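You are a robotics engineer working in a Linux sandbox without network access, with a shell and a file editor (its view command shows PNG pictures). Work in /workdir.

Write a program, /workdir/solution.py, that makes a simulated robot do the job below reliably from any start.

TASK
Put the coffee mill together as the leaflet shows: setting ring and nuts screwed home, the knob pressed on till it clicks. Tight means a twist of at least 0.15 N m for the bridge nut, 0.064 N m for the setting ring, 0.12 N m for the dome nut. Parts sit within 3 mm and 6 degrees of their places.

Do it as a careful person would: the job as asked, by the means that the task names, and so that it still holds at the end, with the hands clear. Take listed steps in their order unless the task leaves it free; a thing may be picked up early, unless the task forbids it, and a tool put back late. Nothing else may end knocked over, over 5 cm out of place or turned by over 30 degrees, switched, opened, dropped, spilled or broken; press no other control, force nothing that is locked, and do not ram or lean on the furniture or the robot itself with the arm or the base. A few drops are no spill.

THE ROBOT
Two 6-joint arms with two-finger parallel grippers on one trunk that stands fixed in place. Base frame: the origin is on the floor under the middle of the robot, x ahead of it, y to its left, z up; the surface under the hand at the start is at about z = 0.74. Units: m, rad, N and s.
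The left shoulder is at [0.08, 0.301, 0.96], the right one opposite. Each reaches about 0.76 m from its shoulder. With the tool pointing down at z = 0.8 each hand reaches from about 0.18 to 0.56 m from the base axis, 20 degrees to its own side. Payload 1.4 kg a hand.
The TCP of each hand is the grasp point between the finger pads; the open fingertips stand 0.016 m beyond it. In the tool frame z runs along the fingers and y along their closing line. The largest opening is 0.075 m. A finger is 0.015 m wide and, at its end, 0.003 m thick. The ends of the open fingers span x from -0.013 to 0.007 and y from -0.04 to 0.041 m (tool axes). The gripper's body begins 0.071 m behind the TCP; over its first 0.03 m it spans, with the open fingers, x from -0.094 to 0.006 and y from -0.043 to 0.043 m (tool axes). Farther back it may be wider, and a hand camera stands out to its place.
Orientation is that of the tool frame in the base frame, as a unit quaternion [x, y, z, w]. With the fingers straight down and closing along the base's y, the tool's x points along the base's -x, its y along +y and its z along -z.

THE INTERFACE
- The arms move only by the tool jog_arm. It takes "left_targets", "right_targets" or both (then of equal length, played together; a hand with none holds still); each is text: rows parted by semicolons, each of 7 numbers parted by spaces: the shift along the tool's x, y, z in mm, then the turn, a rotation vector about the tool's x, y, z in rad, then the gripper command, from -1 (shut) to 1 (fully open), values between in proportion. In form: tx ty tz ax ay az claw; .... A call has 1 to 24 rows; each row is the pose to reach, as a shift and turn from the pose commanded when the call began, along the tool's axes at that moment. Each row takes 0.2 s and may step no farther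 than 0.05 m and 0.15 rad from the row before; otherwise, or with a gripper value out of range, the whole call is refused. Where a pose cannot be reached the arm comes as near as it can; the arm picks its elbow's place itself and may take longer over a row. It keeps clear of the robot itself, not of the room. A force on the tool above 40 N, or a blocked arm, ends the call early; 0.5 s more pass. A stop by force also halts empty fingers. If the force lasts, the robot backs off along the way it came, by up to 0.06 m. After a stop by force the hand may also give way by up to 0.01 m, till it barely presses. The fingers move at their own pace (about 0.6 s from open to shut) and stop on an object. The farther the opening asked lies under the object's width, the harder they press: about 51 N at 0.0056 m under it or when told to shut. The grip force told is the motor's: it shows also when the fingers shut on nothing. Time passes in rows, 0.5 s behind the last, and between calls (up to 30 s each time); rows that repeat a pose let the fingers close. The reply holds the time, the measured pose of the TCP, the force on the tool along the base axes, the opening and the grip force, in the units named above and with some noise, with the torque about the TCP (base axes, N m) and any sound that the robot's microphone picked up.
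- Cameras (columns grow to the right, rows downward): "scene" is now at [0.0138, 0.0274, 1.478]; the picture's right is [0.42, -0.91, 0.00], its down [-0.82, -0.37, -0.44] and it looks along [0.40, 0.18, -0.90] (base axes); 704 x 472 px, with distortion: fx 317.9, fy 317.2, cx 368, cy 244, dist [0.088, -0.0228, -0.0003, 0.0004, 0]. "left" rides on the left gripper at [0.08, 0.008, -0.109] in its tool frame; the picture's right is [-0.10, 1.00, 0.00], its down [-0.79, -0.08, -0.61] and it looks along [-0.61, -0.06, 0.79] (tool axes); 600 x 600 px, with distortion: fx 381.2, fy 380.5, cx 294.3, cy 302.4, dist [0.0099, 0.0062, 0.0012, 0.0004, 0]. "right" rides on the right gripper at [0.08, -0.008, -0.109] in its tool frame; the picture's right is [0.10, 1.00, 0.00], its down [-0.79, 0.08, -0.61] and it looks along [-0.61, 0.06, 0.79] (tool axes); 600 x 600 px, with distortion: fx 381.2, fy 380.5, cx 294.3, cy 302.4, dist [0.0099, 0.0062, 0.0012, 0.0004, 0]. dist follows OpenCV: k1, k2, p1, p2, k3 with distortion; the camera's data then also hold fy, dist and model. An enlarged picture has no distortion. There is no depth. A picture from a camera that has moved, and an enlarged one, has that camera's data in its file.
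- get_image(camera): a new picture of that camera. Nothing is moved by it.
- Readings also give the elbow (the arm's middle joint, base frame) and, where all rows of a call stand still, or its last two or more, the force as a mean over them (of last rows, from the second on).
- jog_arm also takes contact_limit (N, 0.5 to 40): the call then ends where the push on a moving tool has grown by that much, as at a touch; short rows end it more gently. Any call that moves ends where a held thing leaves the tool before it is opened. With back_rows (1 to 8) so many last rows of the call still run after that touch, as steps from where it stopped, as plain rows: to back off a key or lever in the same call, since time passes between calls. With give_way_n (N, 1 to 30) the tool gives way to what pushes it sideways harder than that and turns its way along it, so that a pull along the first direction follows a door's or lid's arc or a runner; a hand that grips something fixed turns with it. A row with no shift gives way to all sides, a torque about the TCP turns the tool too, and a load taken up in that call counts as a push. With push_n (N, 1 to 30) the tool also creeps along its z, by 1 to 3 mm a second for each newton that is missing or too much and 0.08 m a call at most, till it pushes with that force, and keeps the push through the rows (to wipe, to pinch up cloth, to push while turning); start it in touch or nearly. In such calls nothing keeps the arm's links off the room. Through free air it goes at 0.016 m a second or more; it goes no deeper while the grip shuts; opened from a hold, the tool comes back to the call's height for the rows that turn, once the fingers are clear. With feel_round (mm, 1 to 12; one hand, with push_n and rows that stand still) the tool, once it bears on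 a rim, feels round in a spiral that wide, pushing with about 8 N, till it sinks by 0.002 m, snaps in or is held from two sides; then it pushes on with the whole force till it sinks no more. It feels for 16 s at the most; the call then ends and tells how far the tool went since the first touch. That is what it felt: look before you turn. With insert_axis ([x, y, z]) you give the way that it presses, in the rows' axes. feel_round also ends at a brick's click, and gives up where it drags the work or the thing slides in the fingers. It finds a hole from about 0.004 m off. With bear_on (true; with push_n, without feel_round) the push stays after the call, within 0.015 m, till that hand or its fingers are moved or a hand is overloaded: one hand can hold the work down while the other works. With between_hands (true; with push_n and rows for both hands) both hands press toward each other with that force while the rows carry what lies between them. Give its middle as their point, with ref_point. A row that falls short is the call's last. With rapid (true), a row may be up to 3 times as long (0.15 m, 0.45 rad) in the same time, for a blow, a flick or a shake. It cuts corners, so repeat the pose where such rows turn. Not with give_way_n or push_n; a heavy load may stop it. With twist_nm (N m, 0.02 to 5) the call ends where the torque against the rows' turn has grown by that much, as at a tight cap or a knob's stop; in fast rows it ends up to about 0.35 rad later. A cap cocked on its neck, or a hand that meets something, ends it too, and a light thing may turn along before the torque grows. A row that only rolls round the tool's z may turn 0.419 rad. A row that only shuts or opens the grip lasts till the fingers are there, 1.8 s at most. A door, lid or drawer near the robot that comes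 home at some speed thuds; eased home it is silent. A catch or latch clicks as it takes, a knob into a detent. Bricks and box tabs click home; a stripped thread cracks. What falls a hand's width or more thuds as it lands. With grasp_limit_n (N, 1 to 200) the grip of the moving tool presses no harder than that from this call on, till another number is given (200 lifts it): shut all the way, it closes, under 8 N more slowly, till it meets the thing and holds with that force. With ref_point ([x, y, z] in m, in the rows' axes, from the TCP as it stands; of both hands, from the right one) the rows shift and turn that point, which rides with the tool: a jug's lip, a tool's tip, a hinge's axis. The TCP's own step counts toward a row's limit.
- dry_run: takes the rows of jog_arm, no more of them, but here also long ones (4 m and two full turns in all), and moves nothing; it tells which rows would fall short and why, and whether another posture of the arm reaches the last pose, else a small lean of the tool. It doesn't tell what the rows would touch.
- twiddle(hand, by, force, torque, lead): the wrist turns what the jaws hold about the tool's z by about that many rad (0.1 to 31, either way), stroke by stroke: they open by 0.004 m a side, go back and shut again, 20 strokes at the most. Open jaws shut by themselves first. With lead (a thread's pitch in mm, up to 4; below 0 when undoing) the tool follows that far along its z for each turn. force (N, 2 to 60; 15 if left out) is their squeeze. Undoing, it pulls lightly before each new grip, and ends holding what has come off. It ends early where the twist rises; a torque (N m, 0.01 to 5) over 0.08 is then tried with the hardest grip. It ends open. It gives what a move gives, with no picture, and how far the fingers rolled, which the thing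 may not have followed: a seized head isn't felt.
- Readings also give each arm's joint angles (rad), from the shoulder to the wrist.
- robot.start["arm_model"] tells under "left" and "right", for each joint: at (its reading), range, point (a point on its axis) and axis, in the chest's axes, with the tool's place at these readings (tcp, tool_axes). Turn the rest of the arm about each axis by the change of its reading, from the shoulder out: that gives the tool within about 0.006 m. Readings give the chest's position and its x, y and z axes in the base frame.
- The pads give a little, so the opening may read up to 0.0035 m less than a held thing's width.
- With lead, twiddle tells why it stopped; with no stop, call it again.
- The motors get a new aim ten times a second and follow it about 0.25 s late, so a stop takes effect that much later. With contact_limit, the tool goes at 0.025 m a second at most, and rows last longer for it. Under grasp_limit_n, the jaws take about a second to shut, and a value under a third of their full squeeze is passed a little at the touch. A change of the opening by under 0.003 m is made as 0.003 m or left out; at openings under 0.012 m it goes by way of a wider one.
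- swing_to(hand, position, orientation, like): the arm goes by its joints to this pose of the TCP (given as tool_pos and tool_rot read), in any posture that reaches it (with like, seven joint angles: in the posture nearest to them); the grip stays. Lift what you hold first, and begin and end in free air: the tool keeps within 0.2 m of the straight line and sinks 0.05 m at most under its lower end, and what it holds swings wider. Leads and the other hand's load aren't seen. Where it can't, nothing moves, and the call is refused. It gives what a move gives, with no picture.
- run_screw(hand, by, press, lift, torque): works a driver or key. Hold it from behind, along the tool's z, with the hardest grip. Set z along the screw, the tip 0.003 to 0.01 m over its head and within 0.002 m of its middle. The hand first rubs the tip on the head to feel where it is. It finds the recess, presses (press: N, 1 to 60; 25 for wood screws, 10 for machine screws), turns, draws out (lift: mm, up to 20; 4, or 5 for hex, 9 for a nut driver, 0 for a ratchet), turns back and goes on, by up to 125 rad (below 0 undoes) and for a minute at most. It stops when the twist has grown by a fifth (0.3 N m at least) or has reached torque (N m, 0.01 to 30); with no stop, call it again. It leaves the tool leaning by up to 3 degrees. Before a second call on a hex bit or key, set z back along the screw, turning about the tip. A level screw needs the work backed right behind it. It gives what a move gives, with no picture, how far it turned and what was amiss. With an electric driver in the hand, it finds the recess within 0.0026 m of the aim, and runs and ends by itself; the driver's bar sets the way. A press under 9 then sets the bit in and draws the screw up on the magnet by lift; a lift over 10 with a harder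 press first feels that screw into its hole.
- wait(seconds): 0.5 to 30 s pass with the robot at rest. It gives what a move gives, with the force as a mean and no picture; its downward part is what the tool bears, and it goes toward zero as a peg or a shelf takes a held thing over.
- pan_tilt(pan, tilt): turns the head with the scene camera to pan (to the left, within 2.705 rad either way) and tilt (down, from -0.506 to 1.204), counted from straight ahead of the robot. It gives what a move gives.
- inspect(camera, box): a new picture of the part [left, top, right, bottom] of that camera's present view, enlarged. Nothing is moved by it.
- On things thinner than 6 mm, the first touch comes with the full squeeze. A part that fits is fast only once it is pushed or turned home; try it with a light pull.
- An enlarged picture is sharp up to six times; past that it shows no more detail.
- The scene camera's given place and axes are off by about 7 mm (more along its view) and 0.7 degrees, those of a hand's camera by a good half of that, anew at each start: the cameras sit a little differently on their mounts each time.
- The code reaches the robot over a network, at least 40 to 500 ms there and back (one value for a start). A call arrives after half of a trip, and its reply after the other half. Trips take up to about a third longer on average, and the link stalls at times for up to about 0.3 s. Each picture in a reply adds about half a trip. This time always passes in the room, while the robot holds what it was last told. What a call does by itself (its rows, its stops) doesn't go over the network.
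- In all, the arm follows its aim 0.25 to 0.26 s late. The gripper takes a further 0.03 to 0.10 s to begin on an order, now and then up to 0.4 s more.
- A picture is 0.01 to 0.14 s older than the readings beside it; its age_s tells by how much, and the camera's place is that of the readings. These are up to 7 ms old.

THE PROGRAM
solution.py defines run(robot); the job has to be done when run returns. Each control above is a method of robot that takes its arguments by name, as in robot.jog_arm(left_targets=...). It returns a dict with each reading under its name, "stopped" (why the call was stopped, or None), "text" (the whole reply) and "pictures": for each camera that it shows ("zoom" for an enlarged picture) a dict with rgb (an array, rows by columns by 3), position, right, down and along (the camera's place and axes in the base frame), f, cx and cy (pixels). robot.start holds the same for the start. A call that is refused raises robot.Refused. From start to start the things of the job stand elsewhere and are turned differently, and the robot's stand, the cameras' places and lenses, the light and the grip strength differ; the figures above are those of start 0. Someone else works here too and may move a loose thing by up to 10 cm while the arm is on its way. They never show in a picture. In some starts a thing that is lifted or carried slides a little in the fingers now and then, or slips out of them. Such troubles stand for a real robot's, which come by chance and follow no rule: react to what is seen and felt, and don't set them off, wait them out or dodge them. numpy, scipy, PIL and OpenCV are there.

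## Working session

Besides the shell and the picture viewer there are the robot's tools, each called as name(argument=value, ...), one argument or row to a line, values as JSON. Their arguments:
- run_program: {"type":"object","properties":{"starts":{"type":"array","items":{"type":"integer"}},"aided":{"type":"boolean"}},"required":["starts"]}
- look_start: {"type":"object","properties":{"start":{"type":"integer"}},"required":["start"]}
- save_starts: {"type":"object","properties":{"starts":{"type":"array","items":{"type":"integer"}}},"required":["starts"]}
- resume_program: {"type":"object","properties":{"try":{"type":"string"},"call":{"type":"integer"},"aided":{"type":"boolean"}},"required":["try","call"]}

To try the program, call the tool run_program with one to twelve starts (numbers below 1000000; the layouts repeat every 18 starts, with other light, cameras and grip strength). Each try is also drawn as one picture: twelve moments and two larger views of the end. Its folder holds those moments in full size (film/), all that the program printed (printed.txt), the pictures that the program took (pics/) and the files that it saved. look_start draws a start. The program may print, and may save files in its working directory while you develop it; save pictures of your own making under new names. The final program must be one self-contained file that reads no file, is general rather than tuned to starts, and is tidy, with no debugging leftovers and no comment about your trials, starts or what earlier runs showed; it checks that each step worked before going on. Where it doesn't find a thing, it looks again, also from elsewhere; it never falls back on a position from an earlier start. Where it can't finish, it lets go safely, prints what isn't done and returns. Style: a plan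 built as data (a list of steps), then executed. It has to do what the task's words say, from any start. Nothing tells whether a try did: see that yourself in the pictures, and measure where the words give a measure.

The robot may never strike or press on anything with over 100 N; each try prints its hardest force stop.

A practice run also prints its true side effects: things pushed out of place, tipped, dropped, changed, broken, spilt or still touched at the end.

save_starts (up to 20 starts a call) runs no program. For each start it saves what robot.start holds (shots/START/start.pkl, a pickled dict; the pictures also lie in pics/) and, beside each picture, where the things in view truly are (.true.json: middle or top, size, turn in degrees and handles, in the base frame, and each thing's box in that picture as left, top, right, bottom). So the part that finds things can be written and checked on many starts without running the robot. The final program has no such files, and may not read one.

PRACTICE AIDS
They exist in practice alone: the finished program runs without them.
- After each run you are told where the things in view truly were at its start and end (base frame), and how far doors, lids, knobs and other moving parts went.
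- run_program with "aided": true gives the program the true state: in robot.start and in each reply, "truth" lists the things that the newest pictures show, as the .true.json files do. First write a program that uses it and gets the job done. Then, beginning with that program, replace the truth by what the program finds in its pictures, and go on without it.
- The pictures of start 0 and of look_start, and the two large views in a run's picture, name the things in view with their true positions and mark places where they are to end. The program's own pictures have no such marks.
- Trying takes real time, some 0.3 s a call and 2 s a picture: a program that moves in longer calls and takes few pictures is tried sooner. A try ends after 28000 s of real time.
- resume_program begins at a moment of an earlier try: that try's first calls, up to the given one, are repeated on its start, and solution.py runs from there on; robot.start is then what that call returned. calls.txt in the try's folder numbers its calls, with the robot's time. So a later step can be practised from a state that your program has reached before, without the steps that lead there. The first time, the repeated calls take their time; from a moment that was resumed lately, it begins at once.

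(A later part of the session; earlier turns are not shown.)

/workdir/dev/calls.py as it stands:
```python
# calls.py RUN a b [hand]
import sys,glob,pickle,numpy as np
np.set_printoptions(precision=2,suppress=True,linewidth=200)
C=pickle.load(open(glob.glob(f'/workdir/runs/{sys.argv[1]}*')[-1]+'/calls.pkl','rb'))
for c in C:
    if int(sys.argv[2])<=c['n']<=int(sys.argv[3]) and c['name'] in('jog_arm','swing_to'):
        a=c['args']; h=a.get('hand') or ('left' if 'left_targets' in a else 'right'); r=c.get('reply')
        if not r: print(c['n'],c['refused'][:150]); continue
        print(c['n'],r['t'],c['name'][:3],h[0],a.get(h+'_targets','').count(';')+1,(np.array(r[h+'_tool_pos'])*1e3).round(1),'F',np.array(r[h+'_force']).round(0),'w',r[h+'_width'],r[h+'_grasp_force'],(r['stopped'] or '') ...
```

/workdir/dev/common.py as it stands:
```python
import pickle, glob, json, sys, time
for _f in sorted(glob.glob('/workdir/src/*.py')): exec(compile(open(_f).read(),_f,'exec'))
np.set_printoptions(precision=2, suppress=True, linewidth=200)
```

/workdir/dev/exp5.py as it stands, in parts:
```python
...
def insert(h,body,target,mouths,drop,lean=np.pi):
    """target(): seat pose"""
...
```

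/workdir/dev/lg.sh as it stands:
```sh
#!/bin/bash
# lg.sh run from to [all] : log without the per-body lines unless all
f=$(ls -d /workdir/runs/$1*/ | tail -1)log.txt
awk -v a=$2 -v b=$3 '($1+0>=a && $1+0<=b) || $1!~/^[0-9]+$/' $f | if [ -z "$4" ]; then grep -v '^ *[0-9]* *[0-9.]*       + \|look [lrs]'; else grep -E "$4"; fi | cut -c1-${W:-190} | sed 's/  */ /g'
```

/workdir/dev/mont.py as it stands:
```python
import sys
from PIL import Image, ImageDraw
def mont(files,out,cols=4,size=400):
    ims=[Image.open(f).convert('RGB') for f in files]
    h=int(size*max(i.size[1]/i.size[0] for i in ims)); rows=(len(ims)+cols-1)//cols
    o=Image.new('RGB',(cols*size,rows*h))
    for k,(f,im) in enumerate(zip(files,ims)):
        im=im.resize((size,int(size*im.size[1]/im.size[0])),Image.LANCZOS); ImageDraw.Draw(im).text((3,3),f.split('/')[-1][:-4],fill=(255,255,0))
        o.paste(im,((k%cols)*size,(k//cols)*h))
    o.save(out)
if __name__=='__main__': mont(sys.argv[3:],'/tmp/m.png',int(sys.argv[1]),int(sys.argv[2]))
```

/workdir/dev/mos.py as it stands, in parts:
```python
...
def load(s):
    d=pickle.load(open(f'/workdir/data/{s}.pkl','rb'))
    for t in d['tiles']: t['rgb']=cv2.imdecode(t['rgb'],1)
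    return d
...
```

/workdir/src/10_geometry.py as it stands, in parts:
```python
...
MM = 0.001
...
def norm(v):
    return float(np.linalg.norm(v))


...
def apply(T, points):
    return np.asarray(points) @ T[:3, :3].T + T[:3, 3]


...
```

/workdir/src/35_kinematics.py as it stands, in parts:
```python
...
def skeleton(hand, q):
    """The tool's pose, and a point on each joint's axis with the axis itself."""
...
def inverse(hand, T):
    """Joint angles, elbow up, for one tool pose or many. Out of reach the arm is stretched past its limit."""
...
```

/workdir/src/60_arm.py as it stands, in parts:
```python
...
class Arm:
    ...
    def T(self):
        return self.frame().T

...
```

```bash
cd /workdir && W=190 dev/lg.sh 031_start133 510 580 'TROUB|took|ROUTE|PUT|CONF|stopped|LIFT|SLIDE|BLOCK|PASS|FOUND|LINED' | head -16;  python3 dev/calls.py 031_start133 535 560; ls runs/031_start133/ov | awk '$1+0>530 && $1+0<570' | tr '\n' ' '
```

```text
 510 698.9 ROUTE bridge nut 1 left lean 20 direct [-0.45 1.07 1.13 0.75 -0.29 0.53] 0.5s
 518 727.0 CONFIRM bridge nut 1 True err -1 -1 -0 tilt 42/42
 528 737.6 took bridge nut 1 0.0177 35.6 [ 1.5 0. 1.1 -0.1 0.8 0.1]
 530 739.4 SLIDE? bridge nut 1
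 530 739.4 LIFTED bridge nut 1 [ 0.3 0.1 -0.6 -0.2 -0.3 0.2] Mz -0.02 F [-2.5 0.7 -3.7] lead [ 1. -23. -8. 7. 1. 2.] open 0.0177 35.8
 540 759.0 LINED bridge nut 1 [ 0.4 -0.3 -0.2 0.2 0.4 -0. ] z 131.1
 550 768.5 LINED bridge nut 1 [ 0. 0.3 -0.4 -0. 0. 0. ] z 131.3
 568 785.8 LINED bridge nut 1 [-0. 0.2 -0. 0.2 0.2 -0. ] z 130.9
 571 790.1 LINED bridge nut 1 [ 0.1 -0.4 0.1 -0.2 0.2 0. ] z 130.8
 580 799.3 LINED bridge nut 1 [-0.1 -0.5 -0.5 -0.1 -0.2 0. ] z 131.4
535 755.5 jog l 4 [313.4  99.2 884.2] F [-0.  1.  1.] w 0.0177 35.8  
537 757.1 jog l 1 [315.3  97.4 885.5] F [-1.  1.  1.] w 0.0177 35.1  
538 758.0 jog l 1 [315.9  96.9 885.7] F [-1. -0.  1.] w 0.0177 35.8  
539 759.0 jog l 1 [316.3  98.  886. ] F [-2. -1.  1.] w 0.0177 35.1  
541 761.6 jog l 7 [315.3  97.9 881.8] F [-6.  4.  8.] w 0.0177 35.1  
542 762.7 jog l 2 [314.8  98.  884.9] F [-0.  1. -2.] w 0.0177 35.5  
544 764.2 jog l 1 [314.8  97.4 884.9] F [-0.  0. -1.] w 0.0177 35.2  
545 765.2 jog l 1 [315.6  97.8 885.1] F [-1.  0. -0.] w 0.0177 35.9  
546 766.1 jog l 1 [316.1  96.8 885.8] F [-2.  1. -1.] w 0.0177 35.2  
548 767.5 jog l 1 [317.5  96.1 886.5] F [-1. -1. -1.] w 0.0177 35.0  
549 768.5 jog l 1 [316.8  96.6 886.2] F [ 0. -1. -2.] w 0.0177 35.8  
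551 771.2 jog l 7 [320.8  93.3 883.1] F [-1.  1.  3.] w 0.0177 34.8  
552 772.8 jog l 4 [316.8  96.5 885.3] F [-1.  0. -3.] w 0.0177 34.9  
554 774.3 jog l 1 [317.   96.6 885.3] F [-0. -2. -1.] w 0.0177 35.2  
555 775.2 jog l 1 [317.6  97.3 885. ] F [ 1. -1.  0.] w 0.0177 35.2  
556 776.1 jog l 1 [317.6  97.3 885. ] F [-2.  0. -1.] w 0.0177 34.8  
557 777.0 jog l 1 [317.6  95.7 885.6] F [ 1. -0.  1.] w 0.0177 34.7  
558 778.0 jog l 1 [318.1  96.3 885.6] F [ 2. -1.  0.] w 0.0177 35.1  
559 779.1 jog l 1 [316.9  97.4 884.9] F [ 1. -1.  0.] w 0.0177 35.0  
560 780.1 jog l 1 [317.1  97.2 885. ] F [ 2. -2. -0.] w 0.0177 34.6  
0534.jpg 0536.jpg 0540.jpg 0543.jpg 0547.jpg 0550.jpg 0553.jpg 0561.jpg 0564.jpg 0568.jpg 
```

```bash
cd /workdir && python3 dev/mont.py 2 600 runs/031_start133/ov/{0534,0540,0550,0568}.jpg; W=150 dev/lg.sh 031_start133 534 550 'nut 1|case|bridge ' | head -24
```

```text
 534 753.4 + case n 74 q0.79 s 1.6 mv [ 0.3 -0.4 -1.2 0.2 -0.2 -0. ] err -2.0 0.7 1.3 tilt 0.2/0 yaw 0.4
 534 753.4 + bridge n177 q0.85 s 0.2 mv [ 0.1 -0. 0.1 0.1 0.1 0.1] err -1.8 1.0 0.1 tilt 0.4/0 yaw -179.8
 534 753.4 + bridge nut 1 n144 q0.63 s 0.3 mv [ 0.1 0.2 -0.5 -0.7 0.1 0.3] err -1.5 1.3 -0.2 tilt 0.1/1
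 536 755.5 + case n 41 q0.72 s 5.8 mv [-0.6 -0.4 -0.3 0.2 -0.1 -0.2] err -2.0 0.7 1.3 tilt 0.2/0 yaw 0.4
 536 755.5 + bridge n162 q0.73 s 0.2 mv [ 0. -0. 0. -0.1 -0. 0. ] err -1.8 1.0 0.2 tilt 0.4/0 yaw -179.8
 536 755.5 + bridge nut 1 n159 q0.75 s 0.6 mv [ 0.1 0.2 -1.9 -0.4 0. 0.1] err -2.2 2.4 0.1 tilt 0.8/2
 540 759.0 + bridge n164 q0.76 s 1.0 mv [-0.1 -0.1 0.1 -0. -0.1 0.1] err -1.8 1.0 0.1 tilt 0.3/0 yaw -179.8
 540 759.0 + case n 44 q0.70 s 3.4 mv [-0.3 -0.3 -0.4 0.2 -0. -0.1] err -2.0 0.7 1.3 tilt 0.2/0 yaw 0.4
 540 759.0 + bridge nut 1 n156 q0.74 s 0.3 mv [ 0.1 0.1 -1. -0.3 0. 0.2] err -2.8 2.4 0.4 tilt 0.3/1
 540 759.0 LINED bridge nut 1 [ 0.4 -0.3 -0.2 0.2 0.4 -0. ] z 131.1
 543 762.7 + case n 42 q0.77 s 3.8 mv [-0.3 -0.4 -0.4 0.2 -0.1 -0. ] err -2.0 0.7 1.3 tilt 0.2/0 yaw 0.4
 543 762.7 + bridge n161 q0.76 s 0.2 mv [-0. 0. -0.1 -0.1 -0.1 0.1] err -1.8 1.0 0.2 tilt 0.3/0 yaw -179.8
 543 762.7 + bridge nut 1 n159 q0.76 s 0.2 mv [ 0.1 0.1 -1. 0.6 0. 0.2] err -3.2 2.4 0.9 tilt 0.8/2
 547 766.1 + bridge n160 q0.77 s 0.6 mv [-0.1 -0.1 0.1 -0. -0. 0. ] err -1.8 1.0 0.2 tilt 0.3/0 yaw -179.8
 547 766.1 + case n 42 q0.70 s 2.1 mv [-0.2 -0.3 -0.6 0.2 0. -0.1] err -2.0 0.7 1.3 tilt 0.2/0 yaw 0.4
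 547 766.1 + bridge nut 1 n160 q0.75 s 0.1 mv [-0.1 0.1 -0.6 0. -0. -0.1] err -3.2 3.1 0.1 tilt 0.5/2
 550 768.5 + bridge n165 q0.76 s 0.9 mv [-0.1 -0.1 0.1 -0. -0.1 0.1] err -1.8 1.0 0.2 tilt 0.3/0 yaw -179.8
 550 768.5 + case n 46 q0.69 s 1.9 mv [-0.2 -0.2 -0.5 0.2 -0.1 -0. ] err -2.0 0.7 1.3 tilt 0.2/0 yaw 0.4
 550 768.5 + bridge nut 1 n168 q0.72 s 0.1 mv [ 0.1 0. -0.3 -0.1 0. 0.2] err -3.4 2.8 0.6 tilt 0.2/1
 550 768.5 LINED bridge nut 1 [ 0. 0.3 -0.4 -0. 0. 0. ] z 131.3
```

View /tmp/m.png

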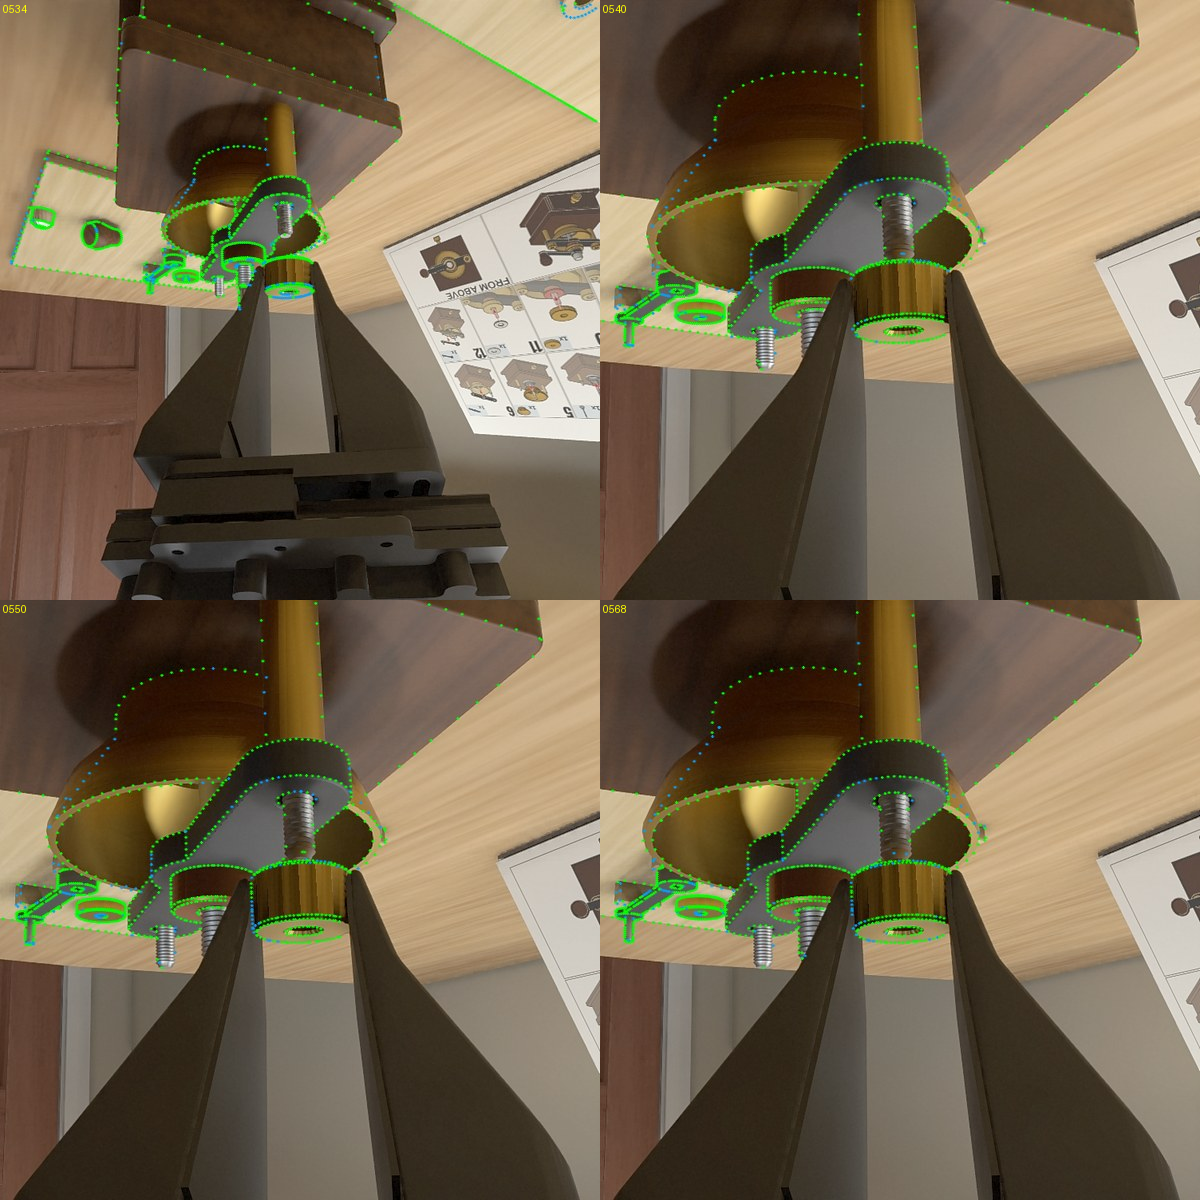

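```bash
cd /workdir && cat src/55_match.py; sed -n 1,200p src/50_belief.py | grep -v '^$' | tail -62
```

```text
# ---------------------------------------------------------------- fitting a shape to a picture

class Trace:
    """The visible edges of a shape at T (camera's frame), and how a nudge of T would move them across themselves."""

    def __init__(self, view, shape, T, others, count=160):
        self.view, self.shape = view, shape
        self.points, self.edges, self.rim = outline(view, shape, T, others, count)
        self.move(T)

    def move(self, T):
        view, shape = self.view, self.shape
        self.T = T
        there = apply(T, self.points)
        self.pixels = view.pixels(there)
        self.normals = edge_normals(view, shape, T, self.points, self.edges)
        self.zoom = view.f / max(np.median(there[:, 2]), 0.03) if len(there) else 1.0
        push = np.c_[self.normals, -(self.normals * there[:, :2]).sum(1) / there[:, 2]] * view.f / there[:, 2:]
        twist = np.cross(there - T[:3, 3], push)
        if shape.turned:
            twist -= np.outer(twist @ T[:3, 2], T[:3, 2])
        swell = (push * (unit(shape.sides[self.edges].sum(1)) @ T[:3, :3].T)).sum(1)
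        self.slopes = np.c_[push, twist, swell]


class Fit:
    """A shape drawn onto the edges of a picture, beginning at start. It is expected at mean, with that doubt.

    A seventh unknown lets the shape swell a little, so that bevels and glare do not pass for distance."""

    def __init__(self, view, shape, start, mean, doubt, others, width):
        stiffness = np.linalg.inv(np.pad(doubt, (0, 1)) + spread([2e-5] * 3, [2e-4] * 3, 1.5e-4))
        trace = Trace(view, shape, start, others)
        self.T, self.quality, self.trace = start, 0.0, trace
        finest = max(0.8, 0.16 * MM * trace.zoom)
        widths = np.geomspace(max(width, finest), finest, 2 + int(2 * np.log2(max(width / finest, 1))))
        for k, width in enumerate(widths):
            if k and k == len(widths) - 2:
                trace = Trace(view, shape, self.T, others)
            if len(trace.points) < 12:
                return
            trace.move(self.T)
            J = trace.slopes
            offsets, strengths = peaks(view.contrast(trace.pixels, trace.normals, int(3 * width + 2)))
            home, step = np.r_[gap(self.T, mean), 0], np.zeros(7)
            for _ in range(4):
                near = strengths * np.exp(-0.5 * ((offsets - (J @ step)[:, None]) / width) ** 2)
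                total = near.sum(1)
                found, trust = (near * offsets).sum(1) / (total + 1e-12), total / (total + 0.15)
                weights = trust * min(0.25, 16 / len(J)) / width ** 2
                information, pull = J.T @ (J * weights[:, None]), J.T @ (weights * found)
                step = np.linalg.solve(information * 8 + stiffness, pull * 8 + stiffness @ home)
            self.T = nudged(self.T, step[:6])
        self.trace, self.hits = trace, near.max(1)
        self.quality = float(self.hits.mean())
        share = information[:6, 6] / (information[6, 6] + stiffness[6, 6])
        self.information = information[:6, :6] - np.outer(share, information[6, :6])
        self.pull = pull[:6] - share * pull[6] - self.information @ home[:6]
        moved = np.linalg.solve(self.information + stiffness[:6, :6], self.pull)
        self.surprise = float(moved @ stiffness[:6, :6] @ moved)

    def merit(self):
        return self.quality - 0.006 * self.surprise if self.quality else -1.0


def likely_starts(view, trace, doubt, count=3):
    """Poses within the doubt at which the traced edges lie best on those of the picture."""
    T, pixels = trace.T, trace.pixels
    there = apply(T, trace.points)
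    centre = there.mean(0)
    flat = np.c_[np.eye(2), -centre[:2] / centre[2]] * view.f / centre[2]
    slide = flat @ np.c_[np.eye(3), -skew(centre - T[:3, 3])]
    scatter = slide @ doubt @ slide.T + np.eye(2)
    gain = doubt @ slide.T @ np.linalg.inv(scatter)
    sizes, ways = np.linalg.eigh(doubt - gain @ slide @ doubt)
    root = ways * np.sqrt(np.maximum(sizes, 0))
    _, bends, modes = np.linalg.svd(trace.slopes[:, :6] @ root / np.sqrt(len(pixels)), full_matrices=False)
    scale = min(1.0, 1 / (trace.shape.grain * trace.zoom) * 1.3, 3.0 / max(bends[0], 1e-3))
    steps = [np.linspace(-2.4, 2.4, n + 1)[:-1] + 2.4 / n for n in np.clip(bends[:3] * scale, 0, 3).round().astype(int) * 2 + 1]
    reach = np.minimum(np.sqrt(np.diag(scatter)) * 3.5 + 2, 200)
    edges = EdgeMap(view, pixels.min(0) - reach - 3 * bends[0], pixels.max(0) + reach + 3 * bends[0], scale)
    reach = np.ceil(reach * scale).astype(int)
    shifts = np.stack(np.meshgrid(*(np.arange(-r, r + 1) / scale for r in reach)), -1)
    unlikely = 0.006 * np.einsum('ijk,kl,ijl->ij', shifts, np.linalg.inv(scatter), shifts)
    some = np.linspace(0, len(pixels) - 1, min(len(pixels), 70)).astype(int)
    found = []
    for amounts in itertools.product(*steps):
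        bend = root @ modes[:3].T @ amounts
        score = edges.slide(view.pixels(apply(nudged(T, bend), trace.points[some])), trace.normals[some], reach)
        score = score - unlikely - 0.006 * np.dot(amounts, amounts)
        found += [(score[at], bend + gain @ shifts[at]) for at in summits(score, count)]
    found.sort(key=lambda item: -item[0])
    kept = []
    for score, nudge in found:
        apart = (np.sqrt(np.mean((trace.slopes[:, :6] @ (nudge - other)) ** 2)) * scale > 1.6 for other in kept)
        if len(kept) < count and score > found[0][0] - 0.12 and all(apart):
            kept.append(nudge)
    return [nudged(T, nudge) for nudge in kept], 1.6 / scale


def summits(score, count):
    """Where a table has its highest local maxima."""
    score = np.ascontiguousarray(score, np.float32)
    rows, columns = np.nonzero(score >= cv2.dilate(score, np.ones((5, 5), np.uint8)))
    best = np.argsort(-score[rows, columns])[:count]
    return list(zip(rows[best], columns[best]))


def match(view, shape, T, doubt, others):
    """The best fit of a shape that is expected at T (camera's frame), or None if too little of it shows."""
    trace = Trace(view, shape, T, others)
    if len(trace.points) < 16:
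        return None
    slopes = trace.slopes[:, :6]
    width = 1.5 * np.sqrt(np.mean(((slopes @ doubt) * slopes).sum(1)))
    starts = [T]
    if width > max(2.0, 0.6 * shape.grain * trace.zoom):
        starts, width = likely_starts(view, trace, doubt)
    return max((Fit(view, shape, start, T, doubt, others, width) for start in starts), key=Fit.merit)


def preference(view, shape, poses, others):
    """By how much the edges that only the first of two poses has are seen better than those that only the second has."""
    traces, seen = [Trace(view, shape, T, others, 700) for T in poses], []
    for trace, other in (traces, traces[::-1]):
        own = cKDTree(other.pixels).query(trace.pixels)[0] > 2 * MM * trace.zoom
        offsets, strengths = peaks(view.contrast(trace.pixels, trace.normals, 6))
        hits = (strengths * np.exp(-0.5 * (offsets / (0.7 * MM * trace.zoom)) ** 2)).max(1)
        seen.append(np.mean([*hits[own], *[0.3] * 6]))
    return seen[0] - seen[1]
        return Frame(local, twice(other.T[:3, :3].T) @ (self.J - (other @ local).J))
def twice(R):
    return np.kron(np.eye(2), R)
def spread(*deviations):
    return np.diag(np.square(np.hstack(deviations)))
def about_point(point, shifts, turns):
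    """The doubt of a pose that may shift, and turn about a point away from its origin."""
    lever = np.eye(6)
    lever[:3, 3:] = skew(point)
    return lever @ spread(np.broadcast_to(shifts, 3), np.broadcast_to(turns, 3)) @ lever.T
class Belief:
    """One Kalman filter over all unknown poses and calibrations."""
    ROOM = 240
    def __init__(self):
        self.values, self.slots = {}, {}
        self.P = np.zeros((self.ROOM, self.ROOM))
    def put(self, name, value, covariance):
        """Set an unknown afresh, independent of all others."""
        if name not in self.slots:
            first = max((s.stop for s in self.slots.values()), default=0)
            self.slots[name] = slice(first, first + len(covariance))
        s = self.slots[name]
        self.values[name] = value
        self.P[s] = self.P[:, s] = 0
        self.P[s, s] = covariance
    def blur(self, name, covariance, keep=1.0):
        s = self.slots[name]
        if keep < 1:
            self.values[name] = self.values[name] * keep
            self.P[s] *= keep
            self.P[:, s] *= keep
        self.P[s, s] += covariance
    def fixed(self, T):
        return Frame(T, np.zeros((6, self.ROOM)))
    def follow(self, parent, name):
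        """The frame that the unknown pose of this name makes within its parent."""
        frame = parent @ self.values[name]
        frame.J[:, self.slots[name]] += twice(parent.T[:3, :3])
        return frame
    def replace(self, name, frame):
        """Let the unknown pose of this name be a frame derived from the others."""
        s = self.slots[name]
        rows = frame.J @ self.P
        own = rows @ frame.J.T
        self.P[s], self.P[:, s] = rows, rows.T
        self.P[s, s] = own
        self.values[name] = frame.T
    def doubt(self, frame):
        return frame.J @ self.P @ frame.J.T
    def learn(self, J, information, pull):
        """Take in a measurement of J times the unknowns: its information, and that times the surprise."""
        PJ = self.P @ J.T
        gain = PJ @ np.linalg.inv(np.eye(len(J)) + information @ J @ PJ)
        step = gain @ pull
        self.P -= gain @ information @ PJ.T
        self.P = (self.P + self.P.T) / 2
        for name, value in self.values.items():
            change = step[self.slots[name]]
            self.values[name] = nudged(value, change) if value.ndim == 2 else value + change
    def observe(self, J, surprise, deviations):
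        weights = np.diag(1 / np.square(deviations))
        self.learn(J, weights, weights @ surprise)
```

View /workdir/runs/031_start130/film/08_523s.png

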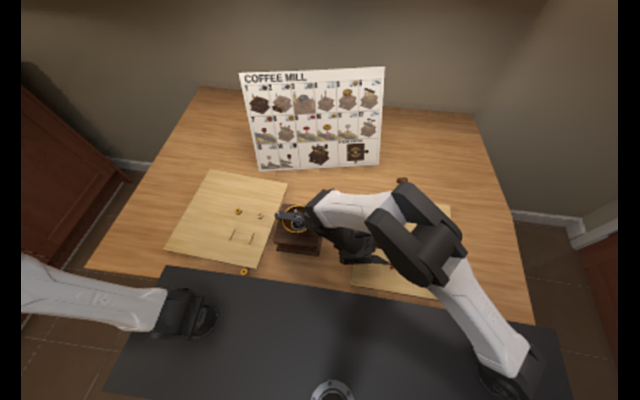

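```bash
cd /workdir && cat > /tmp/a.py <<'E'
import sys; sys.path.insert(0,'dev'); from common import *
import pickle
np.set_printoptions(precision=3)
for n in (377,381,390):
    s=pickle.load(open(f'runs/031_start130/snap/{n:04d}.pkl','rb')); B=s['bodies']; T,o,q=s['arms']['right']
    print(n,q,skeleton('right',q)[1][2:].ravel(),T[:3,3])
print({k:v[:3,3] for k,v in B.items() if k in('case','leaflet')})
E
python3 /tmp/a.py
```

```text
377 [ 0.985  0.981  1.285  1.51   0.343 -0.379] [ 0.192 -0.1    1.107  0.318  0.088  0.996  0.293  0.052  0.936  0.293  0.052  0.936] [ 0.29  -0.086  0.833]
381 [ 0.985  0.967  1.338  1.44   0.347 -0.39 ] [ 0.191 -0.102  1.11   0.314  0.083  0.99   0.291  0.048  0.929  0.291  0.048  0.929] [ 0.289 -0.087  0.823]
390 [ 0.982  0.956  1.398  1.39   0.354 -0.404] [ 0.191 -0.104  1.112  0.311  0.076  0.982  0.287  0.041  0.921  0.287  0.041  0.921] [ 0.287 -0.094  0.814]
{'case': array([0.341, 0.155, 0.74 ]), 'leaflet': array([0.695, 0.168, 0.741])}
```

```bash
cd /workdir && cat > /tmp/a.py <<'E'
import sys; sys.path.insert(0,'dev'); from common import *
import pickle
np.set_printoptions(precision=3)
C=pickle.load(open('runs/031_start130/calls.pkl','rb'))
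for c,d in zip(C,C[1:]):
    if 373<=c['n']<=400 and c['name'] in('jog_arm','swing_to'):
        q,aim=d['before']['right']; r=c['reply']
        print(c['n'],q,((inverse('right',aim)-q)*1e3).round(0),r['right_force'],r['right_ft_torque'],[k for k in r if 'leant' in k])
E
python3 /tmp/a.py; grep -i -m5 'side eff\|pushed\|leant' runs/031_start130/printed.txt
```

```text
374 [ 0.474  0.166  2.465  0.312 -0.454 -0.983] [-2.  0. -1.  0. -2. -2.] [1.1, 0.2, -0.4] [-0.01, 0.02, 0.02] []
375 [ 0.985  0.983  1.281  1.513  0.345 -0.378] [ 23.  99.  22. -60.   7.   5.] [-2.0, -7.5, 9.6] [-0.26, 0.23, -0.03] ['the right forearm leant on something, up to 17 N']
378 [ 0.986  0.983  1.283  1.514  0.345 -0.374] [ 29.  94.  34. -82.   6.   5.] [1.9, -3.0, 9.3] [-0.41, 0.35, 0.02] ['the right forearm leant on something, up to 19 N']
380 [ 0.986  0.968  1.336  1.444  0.349 -0.389] [ 15. 103.  50. -79.   8.  -3.] [1.0, -0.8, 10.6] [-0.33, 0.23, -0.03] ['the right forearm leant on something, up to 22 N']
382 [ 0.984  0.956  1.357  1.428  0.345 -0.391] [ 0. -0.  0.  0.  0. -0.] [0.0, 0.4, 1.8] [-0.05, 0.02, -0.01] ['the right forearm leant on something, up to 32 N']
383 [ 0.985  0.96   1.365  1.407  0.35  -0.388] [  6.  74.  31. -39.   1.  -4.] [0.1, -0.9, 8.6] [-0.33, 0.24, -0.03] ['the right forearm leant on something, up to 18 N']
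384 [ 0.983  0.957  1.369  1.419  0.349 -0.391] [ 0. -0.  0. -0.  0.  0.] [0.1, -0.4, 1.0] [-0.09, 0.02, -0.02] ['the right forearm leant on something, up to 31 N']
385 [ 0.986  0.963  1.38   1.4    0.347 -0.391] [  6.  71.  20. -35.  -4.  -6.] [-2.6, -6.8, 8.4] [-0.18, 0.13, -0.05] ['the right forearm leant on something, up to 15 N']
386 [ 0.986  0.965  1.383  1.39   0.347 -0.393] [ 13. 131.  35. -64.  -3.  -6.] [-0.7, -4.3, 14.3] [-0.43, 0.26, 0.01] ['the right forearm leant on something, up to 26 N']
387 [ 0.984  0.962  1.379  1.413  0.347 -0.396] [ 0.  0.  0. -0.  0.  0.] [1.5, 0.4, 1.5] [-0.06, 0.05, 0.03] ['the right forearm leant on something, up to 33 N']
388 [ 0.986  0.962  1.384  1.397  0.349 -0.396] [  7.  72.  18. -35.  -2.   7.] [-1.6, -3.0, 9.3] [-0.31, 0.25, 0.01] ['the right forearm leant on something, up to 16 N']
389 [ 0.983  0.956  1.397  1.394  0.356 -0.401] [ 0. -0.  0. -0. -0.  0.] [-0.6, -0.8, 0.2] [-0.05, 0.03, -0.01] ['the right forearm leant on something, up to 29 N']
391 [ 0.98   0.957  1.419  1.366  0.356 -0.401] [ 0.  0.  0. -0. -0.  0.] [-1.5, -1.5, 0.8] [-0.05, 0.02, -0.02] ['the right forearm leant on something, up to 27 N']
392 [ 0.978  0.958  1.437  1.33   0.356 -0.404] [ -6.  80.  27. -35.   0.  -5.] [-1.1, -0.2, 8.7] [-0.29, 0.19, -0.02] ['the right forearm leant on something, up to 18 N']
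393 [ 0.978  0.957  1.439  1.34   0.356 -0.407] [-0. -0.  0.  0.  0. -0.] [-0.4, -2.2, -0.8] [0.1, 0.02, 0.0] ['the right forearm leant on something, up to 32 N']
394 [ 0.978  0.96   1.442  1.327  0.356 -0.408] [ -5.  76.  28. -42.  -0.   0.] [-0.2, 0.4, 7.9] [-0.32, 0.21, 0.03] ['the right forearm leant on something, up to 16 N']
395 [ 0.977  0.97   1.446  1.314  0.356 -0.407] [ -8. 133.  49. -73.  -0.  -0.] [-4.2, -5.7, 15.2] [-0.35, 0.28, -0.03] ['the right forearm leant on something, up to 30 N']
396 [ 0.978  0.956  1.448  1.329  0.356 -0.407] [ 0. -0.  0. -0. -0.  0.] [-1.0, -0.1, 2.3] [-0.07, 0.08, 0.04] ['the right forearm leant on something, up to 42 N']
397 [ 0.977  0.959  1.452  1.313  0.356 -0.407] [ -4.  75.  22. -33.  -1.  -0.] [-4.4, -4.4, 9.7] [-0.26, 0.17, 0.03] ['the right forearm leant on something, up to 21 N']
398 [ 0.978  0.959  1.453  1.312  0.358 -0.406] [ -5.  75.  21. -32.  -2.  -1.] [-2.7, -2.1, 9.7] [-0.25, 0.16, 0.0] ['the right forearm leant on something, up to 21 N']
399 [ 0.978  0.959  1.453  1.312  0.358 -0.406] [ -5.  75.  21. -32.  -2.  -1.] [-2.8, -2.4, 10.0] [-0.27, 0.14, 0.06] ['the right forearm leant on something, up to 19 N']
400 [ 0.995  0.979  1.337  1.477  0.345 -0.377] [ 15.  -4. -31. -17.  -7.   3.] [-3.0, -7.3, 1.8] [-0.21, 0.06, 0.03] ['the right forearm leant on something, up to 18 N']
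```

```bash
cd /workdir && cat > /tmp/a.py <<'E'
import sys; sys.path.insert(0,'dev'); from common import *
import pickle
np.set_printoptions(precision=3)
C=pickle.load(open('runs/031_start130/calls.pkl','rb'))
B=pickle.load(open(f'runs/031_start130/snap/0377.pkl','rb'))['bodies']
studs=apply(B['case'],np.array([(51,0,128.4),(-51,0,128.4)])*MM); stud=studs[studs[:,1].argmin()]; print(stud)
for c,d in zip(C,C[1:]):
    if c['n'] in(375,380,386,392,397,400):
        q,aim=d['before']['right']; T,p,ax=skeleton('right',q); v=stud-p[4]; a=v@ax[4]
        print(c['n'],'along',round(a,3),'radial',round(norm(v-a*ax[4]),3), 'side',round(v@ax[3],3))
E
python3 /tmp/a.py; ls runs/031_start127/film; python3 dev/mont.py 2 640 runs/031_start127/film/{03,09}*.png
```

```text
[0.342 0.103 0.868]
375 along -0.096 radial 0.018 side -0.012
380 along -0.096 radial 0.014 side -0.012
386 along -0.095 radial 0.013 side -0.012
392 along -0.096 radial 0.014 side -0.008
397 along -0.095 radial 0.018 side -0.008
400 along -0.097 radial 0.017 side -0.017
00_0s.png
01_78s.png
02_132s.png
03_268s.png
04_526s.png
05_729s.png
06_1004s.png
07_1244s.png
08_1708s.png
09_2330s.png
10_2583s.png
11_2786s.png
```

View /tmp/m.png

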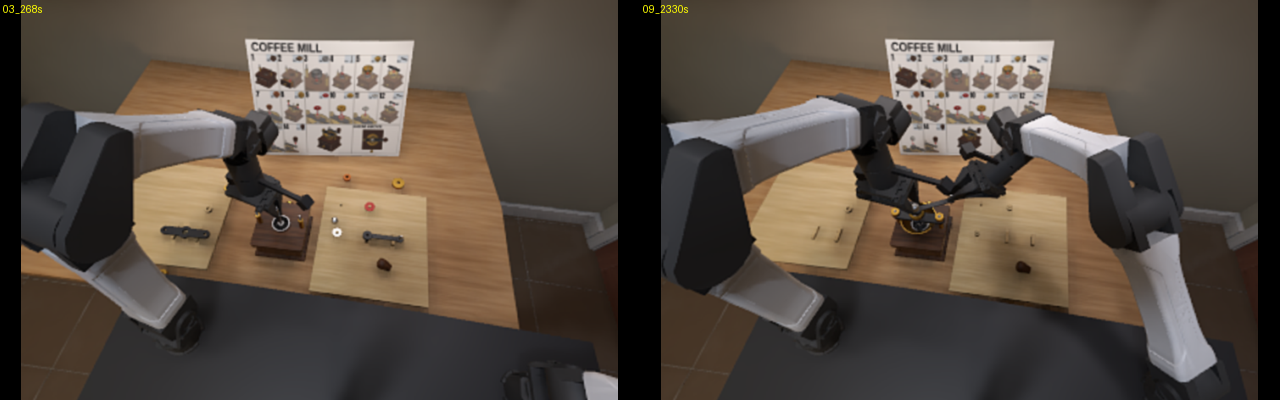

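```bash
cd /workdir && cp -r src /tmp/src_ctx7 && cat dev/ed.py && grep -h 'CONFIRM.*False' runs/03[01]*/log.txt | head; grep -c 'SLIDE?' runs/031*/log.txt; for r in runs/031*; do grep -m1 'TWIST.*open' $r/log.txt >/dev/null && grep 'TWIST' $r/log.txt | awk '{if($NF>m)m=$NF}END{print m}'; done; grep -n 'def ' src/10_geometry.py src/20_mesh.py | cut -d: -f3 | tr '\n' ' '; grep -n -A8 'def cloud' src/20_mesh.py; grep -n -A8 'def stood' src/*.py | cut -d- -f3-; cat dev/mock.py | cut -c1-220
```

```text
def sub(f,*pairs):
    f='/workdir/'+('' if '/' in f else 'src/')+f; s=open(f).read()
    for a,b in zip(pairs[::2],pairs[1::2]):
        assert s.count(a)==1,(f,a,s.count(a)); s=s.replace(a,b)
    open(f,'w').write(s)
def cut(f,a,b,new=''):
    f='/workdir/'+('' if '/' in f else 'src/')+f; s=open(f).read(); i=s.index(a); j=s.index(b,i) if b else len(s)
    open(f,'w').write(s[:i]+new+s[j:])
  74  113.8 CONFIRM drawer False err 2 4 -6 tilt 7/7 yaw -0
 220  352.4 CONFIRM funnel False err -11 1 -1 tilt 0/0
 551  979.4 CONFIRM bridge nut 2 False err -15 1 6 tilt 0/0
1739 2623.1 CONFIRM knob False err 6 0 1 tilt 79/76
 346  470.3 CONFIRM bush False err 7 -2 0 tilt 91/90
 416  585.5 CONFIRM bush False err -2 -1 5 tilt 9/0
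 420  590.6 CONFIRM bush False err -1 1 5 tilt 0/0
 426  606.1 CONFIRM bush False err -2 -1 1 tilt 1/0
runs/031_start126/log.txt:5
runs/031_start127/log.txt:1
runs/031_start128/log.txt:5
runs/031_start129/log.txt:7
runs/031_start130/log.txt:0
runs/031_start131/log.txt:1
runs/031_start132/log.txt:2
runs/031_start133/log.txt:9
51.8
58.8
60.5
53.9
def unit(v) def norm(v) def skew(v) def rot(v) def rotvec(R) def pose(R=None, p=(0, 0, 0)) def shift(x=0.0, y=0.0, z=0.0) def turn(x=0.0, y=0.0, z=0.0) def inv(T) def apply(T, points) def nudged(T, d) def gap(A, B) def swing(a, b) def stood(T, goal, turned) def angle(a, b) def yaw_of(T) def wrap(a, period=2 * np.pi) def circle(r, n=28, at=(0, 0)) def rounded(width, depth, r=0.0, n=4) def level(outline, z) def lathe(profile, n=28, at=(0, 0)) def tube(bore, radius, height, bevel=0.0) def capped(*rings) def slab(outline, z0, z1) def block(x0, x1, y0, y1, z0, z1)     def __init__(self, pieces, marks=(), turned=False)     def scatter(self, count)     def cloud(self) 95:    def cloud(self):
96-        """Points close enough together to stand for the shape as an obstacle."""
97-        lines = [np.linspace(a, b, int(norm(b - a) / 0.002) + 2) for a, b in self.ends[self.crease]]
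98-        points = np.vstack([*lines, self.scatter(min(5000, int(self.area.sum() / 0.002 ** 2)))[0]])
99-        return points[np.unique(np.rint(points / 0.002), axis=0, return_index=True)[1]]
src/10_geometry.py:71:def stood(T, goal, turned):
    """The goal; for a turned body, with the spin that it has at T."""
    return pose(swing(T[:3, 2], goal[:3, 2]) @ T[:3, :3], goal[:3, 3]) if turned else goal


def angle(a, b):
    return float(np.arccos(np.clip(np.dot(unit(a), unit(b)), -1, 1)))


# kinematic mock: python3 dev/mock.py CHECKPOINT [stop]  -> runs the rest of the plan without pictures
import os,sys
os.makedirs('/tmp/mock%d'%os.getpid(),exist_ok=True); CK=[os.path.abspath(a) for a in sys.argv[1:] if a.endswith('pkl')]; os.chdir('/tmp/mock%d'%os.getpid())
exec(open('/workdir/dev/common.py').read()); exec(compile(open('/workdir/dev/hooks.py').read(),'hooks','exec'))
class R: start=pickle.load(open('/workdir/shots/0/start.pkl','rb'))
class All(dict):
    def __contains__(s,k): return True
def command(s,arm,aims,**k):
    arm.q=np.array(aims[-1]); arm.aim=forward(arm.hand,arm.q); arm.lead*=0; arm.opening=arm.asked or Dev.width; s.heard='snap'; return True
def follow(s,arm,path,*a,**k):
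    if leeway(np.array(path)).min()<=1e-4: OUT.append(f'!limit{np.argmin(np.minimum(path[-1]-LIMITS[:,0],LIMITS[:,1]-path[-1]))+1}')
    return command(s,arm,path)
Rig.command,Rig.follow=command,follow; Rig.anchor=Rig.press=lambda *a,**k: True
Rig.settle=lambda s,arm,goal,point=pose(),**k: follow(s,arm,[arm.solve(goal@inv(point))])
Eyes.picture=Eyes.follow_slide=lambda *a,**k: None; Eyes.take_in=lambda *a,**k: All(); Finder.confirm=lambda *a: True
_tk=Hands.take
def take(s,arm,body,grip): Dev.width=grip.width; _tk(s,arm,body,grip); OUT.append(arm.hand[0].upper()+f'{np.degrees(angle(arm.T[:3,2],-UP)):.0f}')
Hands.take=take
wrap_log(Hands,'let_go',lambda s,r,arm,*a: OUT.append(f'>{np.degrees(angle(arm.T[:3,2],-UP)):.0f}e{arm.q[2]:.1f}'))
_rg=Turning.regrip
def regrip(s,*a): Dev.width=s.width-.001; _rg(s,*a)
Turning.regrip=Screwing.regrip=regrip
def srun(s):
    Dev.width=.035
    if s.step.held: s.steady()
    else: s.rig.park(s.helper)
    s.come_down(s.first); s.body.sink(s.mill.offset(s.step)[1]*MM); OUT.append(f'stroke{abs(s.last-s.first):.1f}')
Screwing.run=srun
def seek(s,b):
    if not b.known: raise Trouble('unknown')
Finder.seek=seek
_rt=route
def route(w,body,goal,*a):
    try: return _rt(w,body,goal,*a)
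    except Trouble:
        g=grips_for(body)
        for nm,st in(('from',Station(spun(levelled(body.T),24) if body.shape.turned else [body.T])),('to',goal)):
            for arm in w.arms.values():
                h=Holds(w,arm,st,g,w.obstacles(arm,body,arms=False)); n=np.isfinite(h.costs).sum(); at=h.best(); OUT.append(f'{nm}{arm.hand[0]}:{n}/{at and round(h.costs[at],1)}')
        OUT.append(f'spots{len(free_spots(w,body)[0])}'); raise
for ck in CK:
    w,rig,eyes,k0=restore(R,ck); mill=Mill(Hands(rig,eyes)); OUT=[ck.split('/')[-1][:-4]]; t0=time.time()
    for st in PLAN[k0:int(os.environ.get('STOP',99))]:
        OUT.append('| '+st.name.replace('bridge nut ','nut').split()[0][:6])
        try: getattr(mill,st.action)(st)
        except Trouble as e:
            OUT.append(f'**{e}**')
            for a in w.arms.values(): a.load=None; a.q=np.array([-SIDES[a.hand]*1.6,.35,1.4,1.3,0,0])
            if st.action in('lower','screw','key','press','slide'): w[st.name].put(inv(mill.case.T)@mill.place(st,st.seat),spread([1e-3]*6),mill.case)
        if st.action=='stand': OUT.append(f"@{mill.case.T[0,3]:.2f},{mill.case.T[1,3]:.2f},{np.degrees(yaw_of(mill.case.T)):.0f} c{_sites(w)[1][0]:.1f}")
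    print(*OUT,f'{time.time()-t0:.0f}s',flush=True)
```

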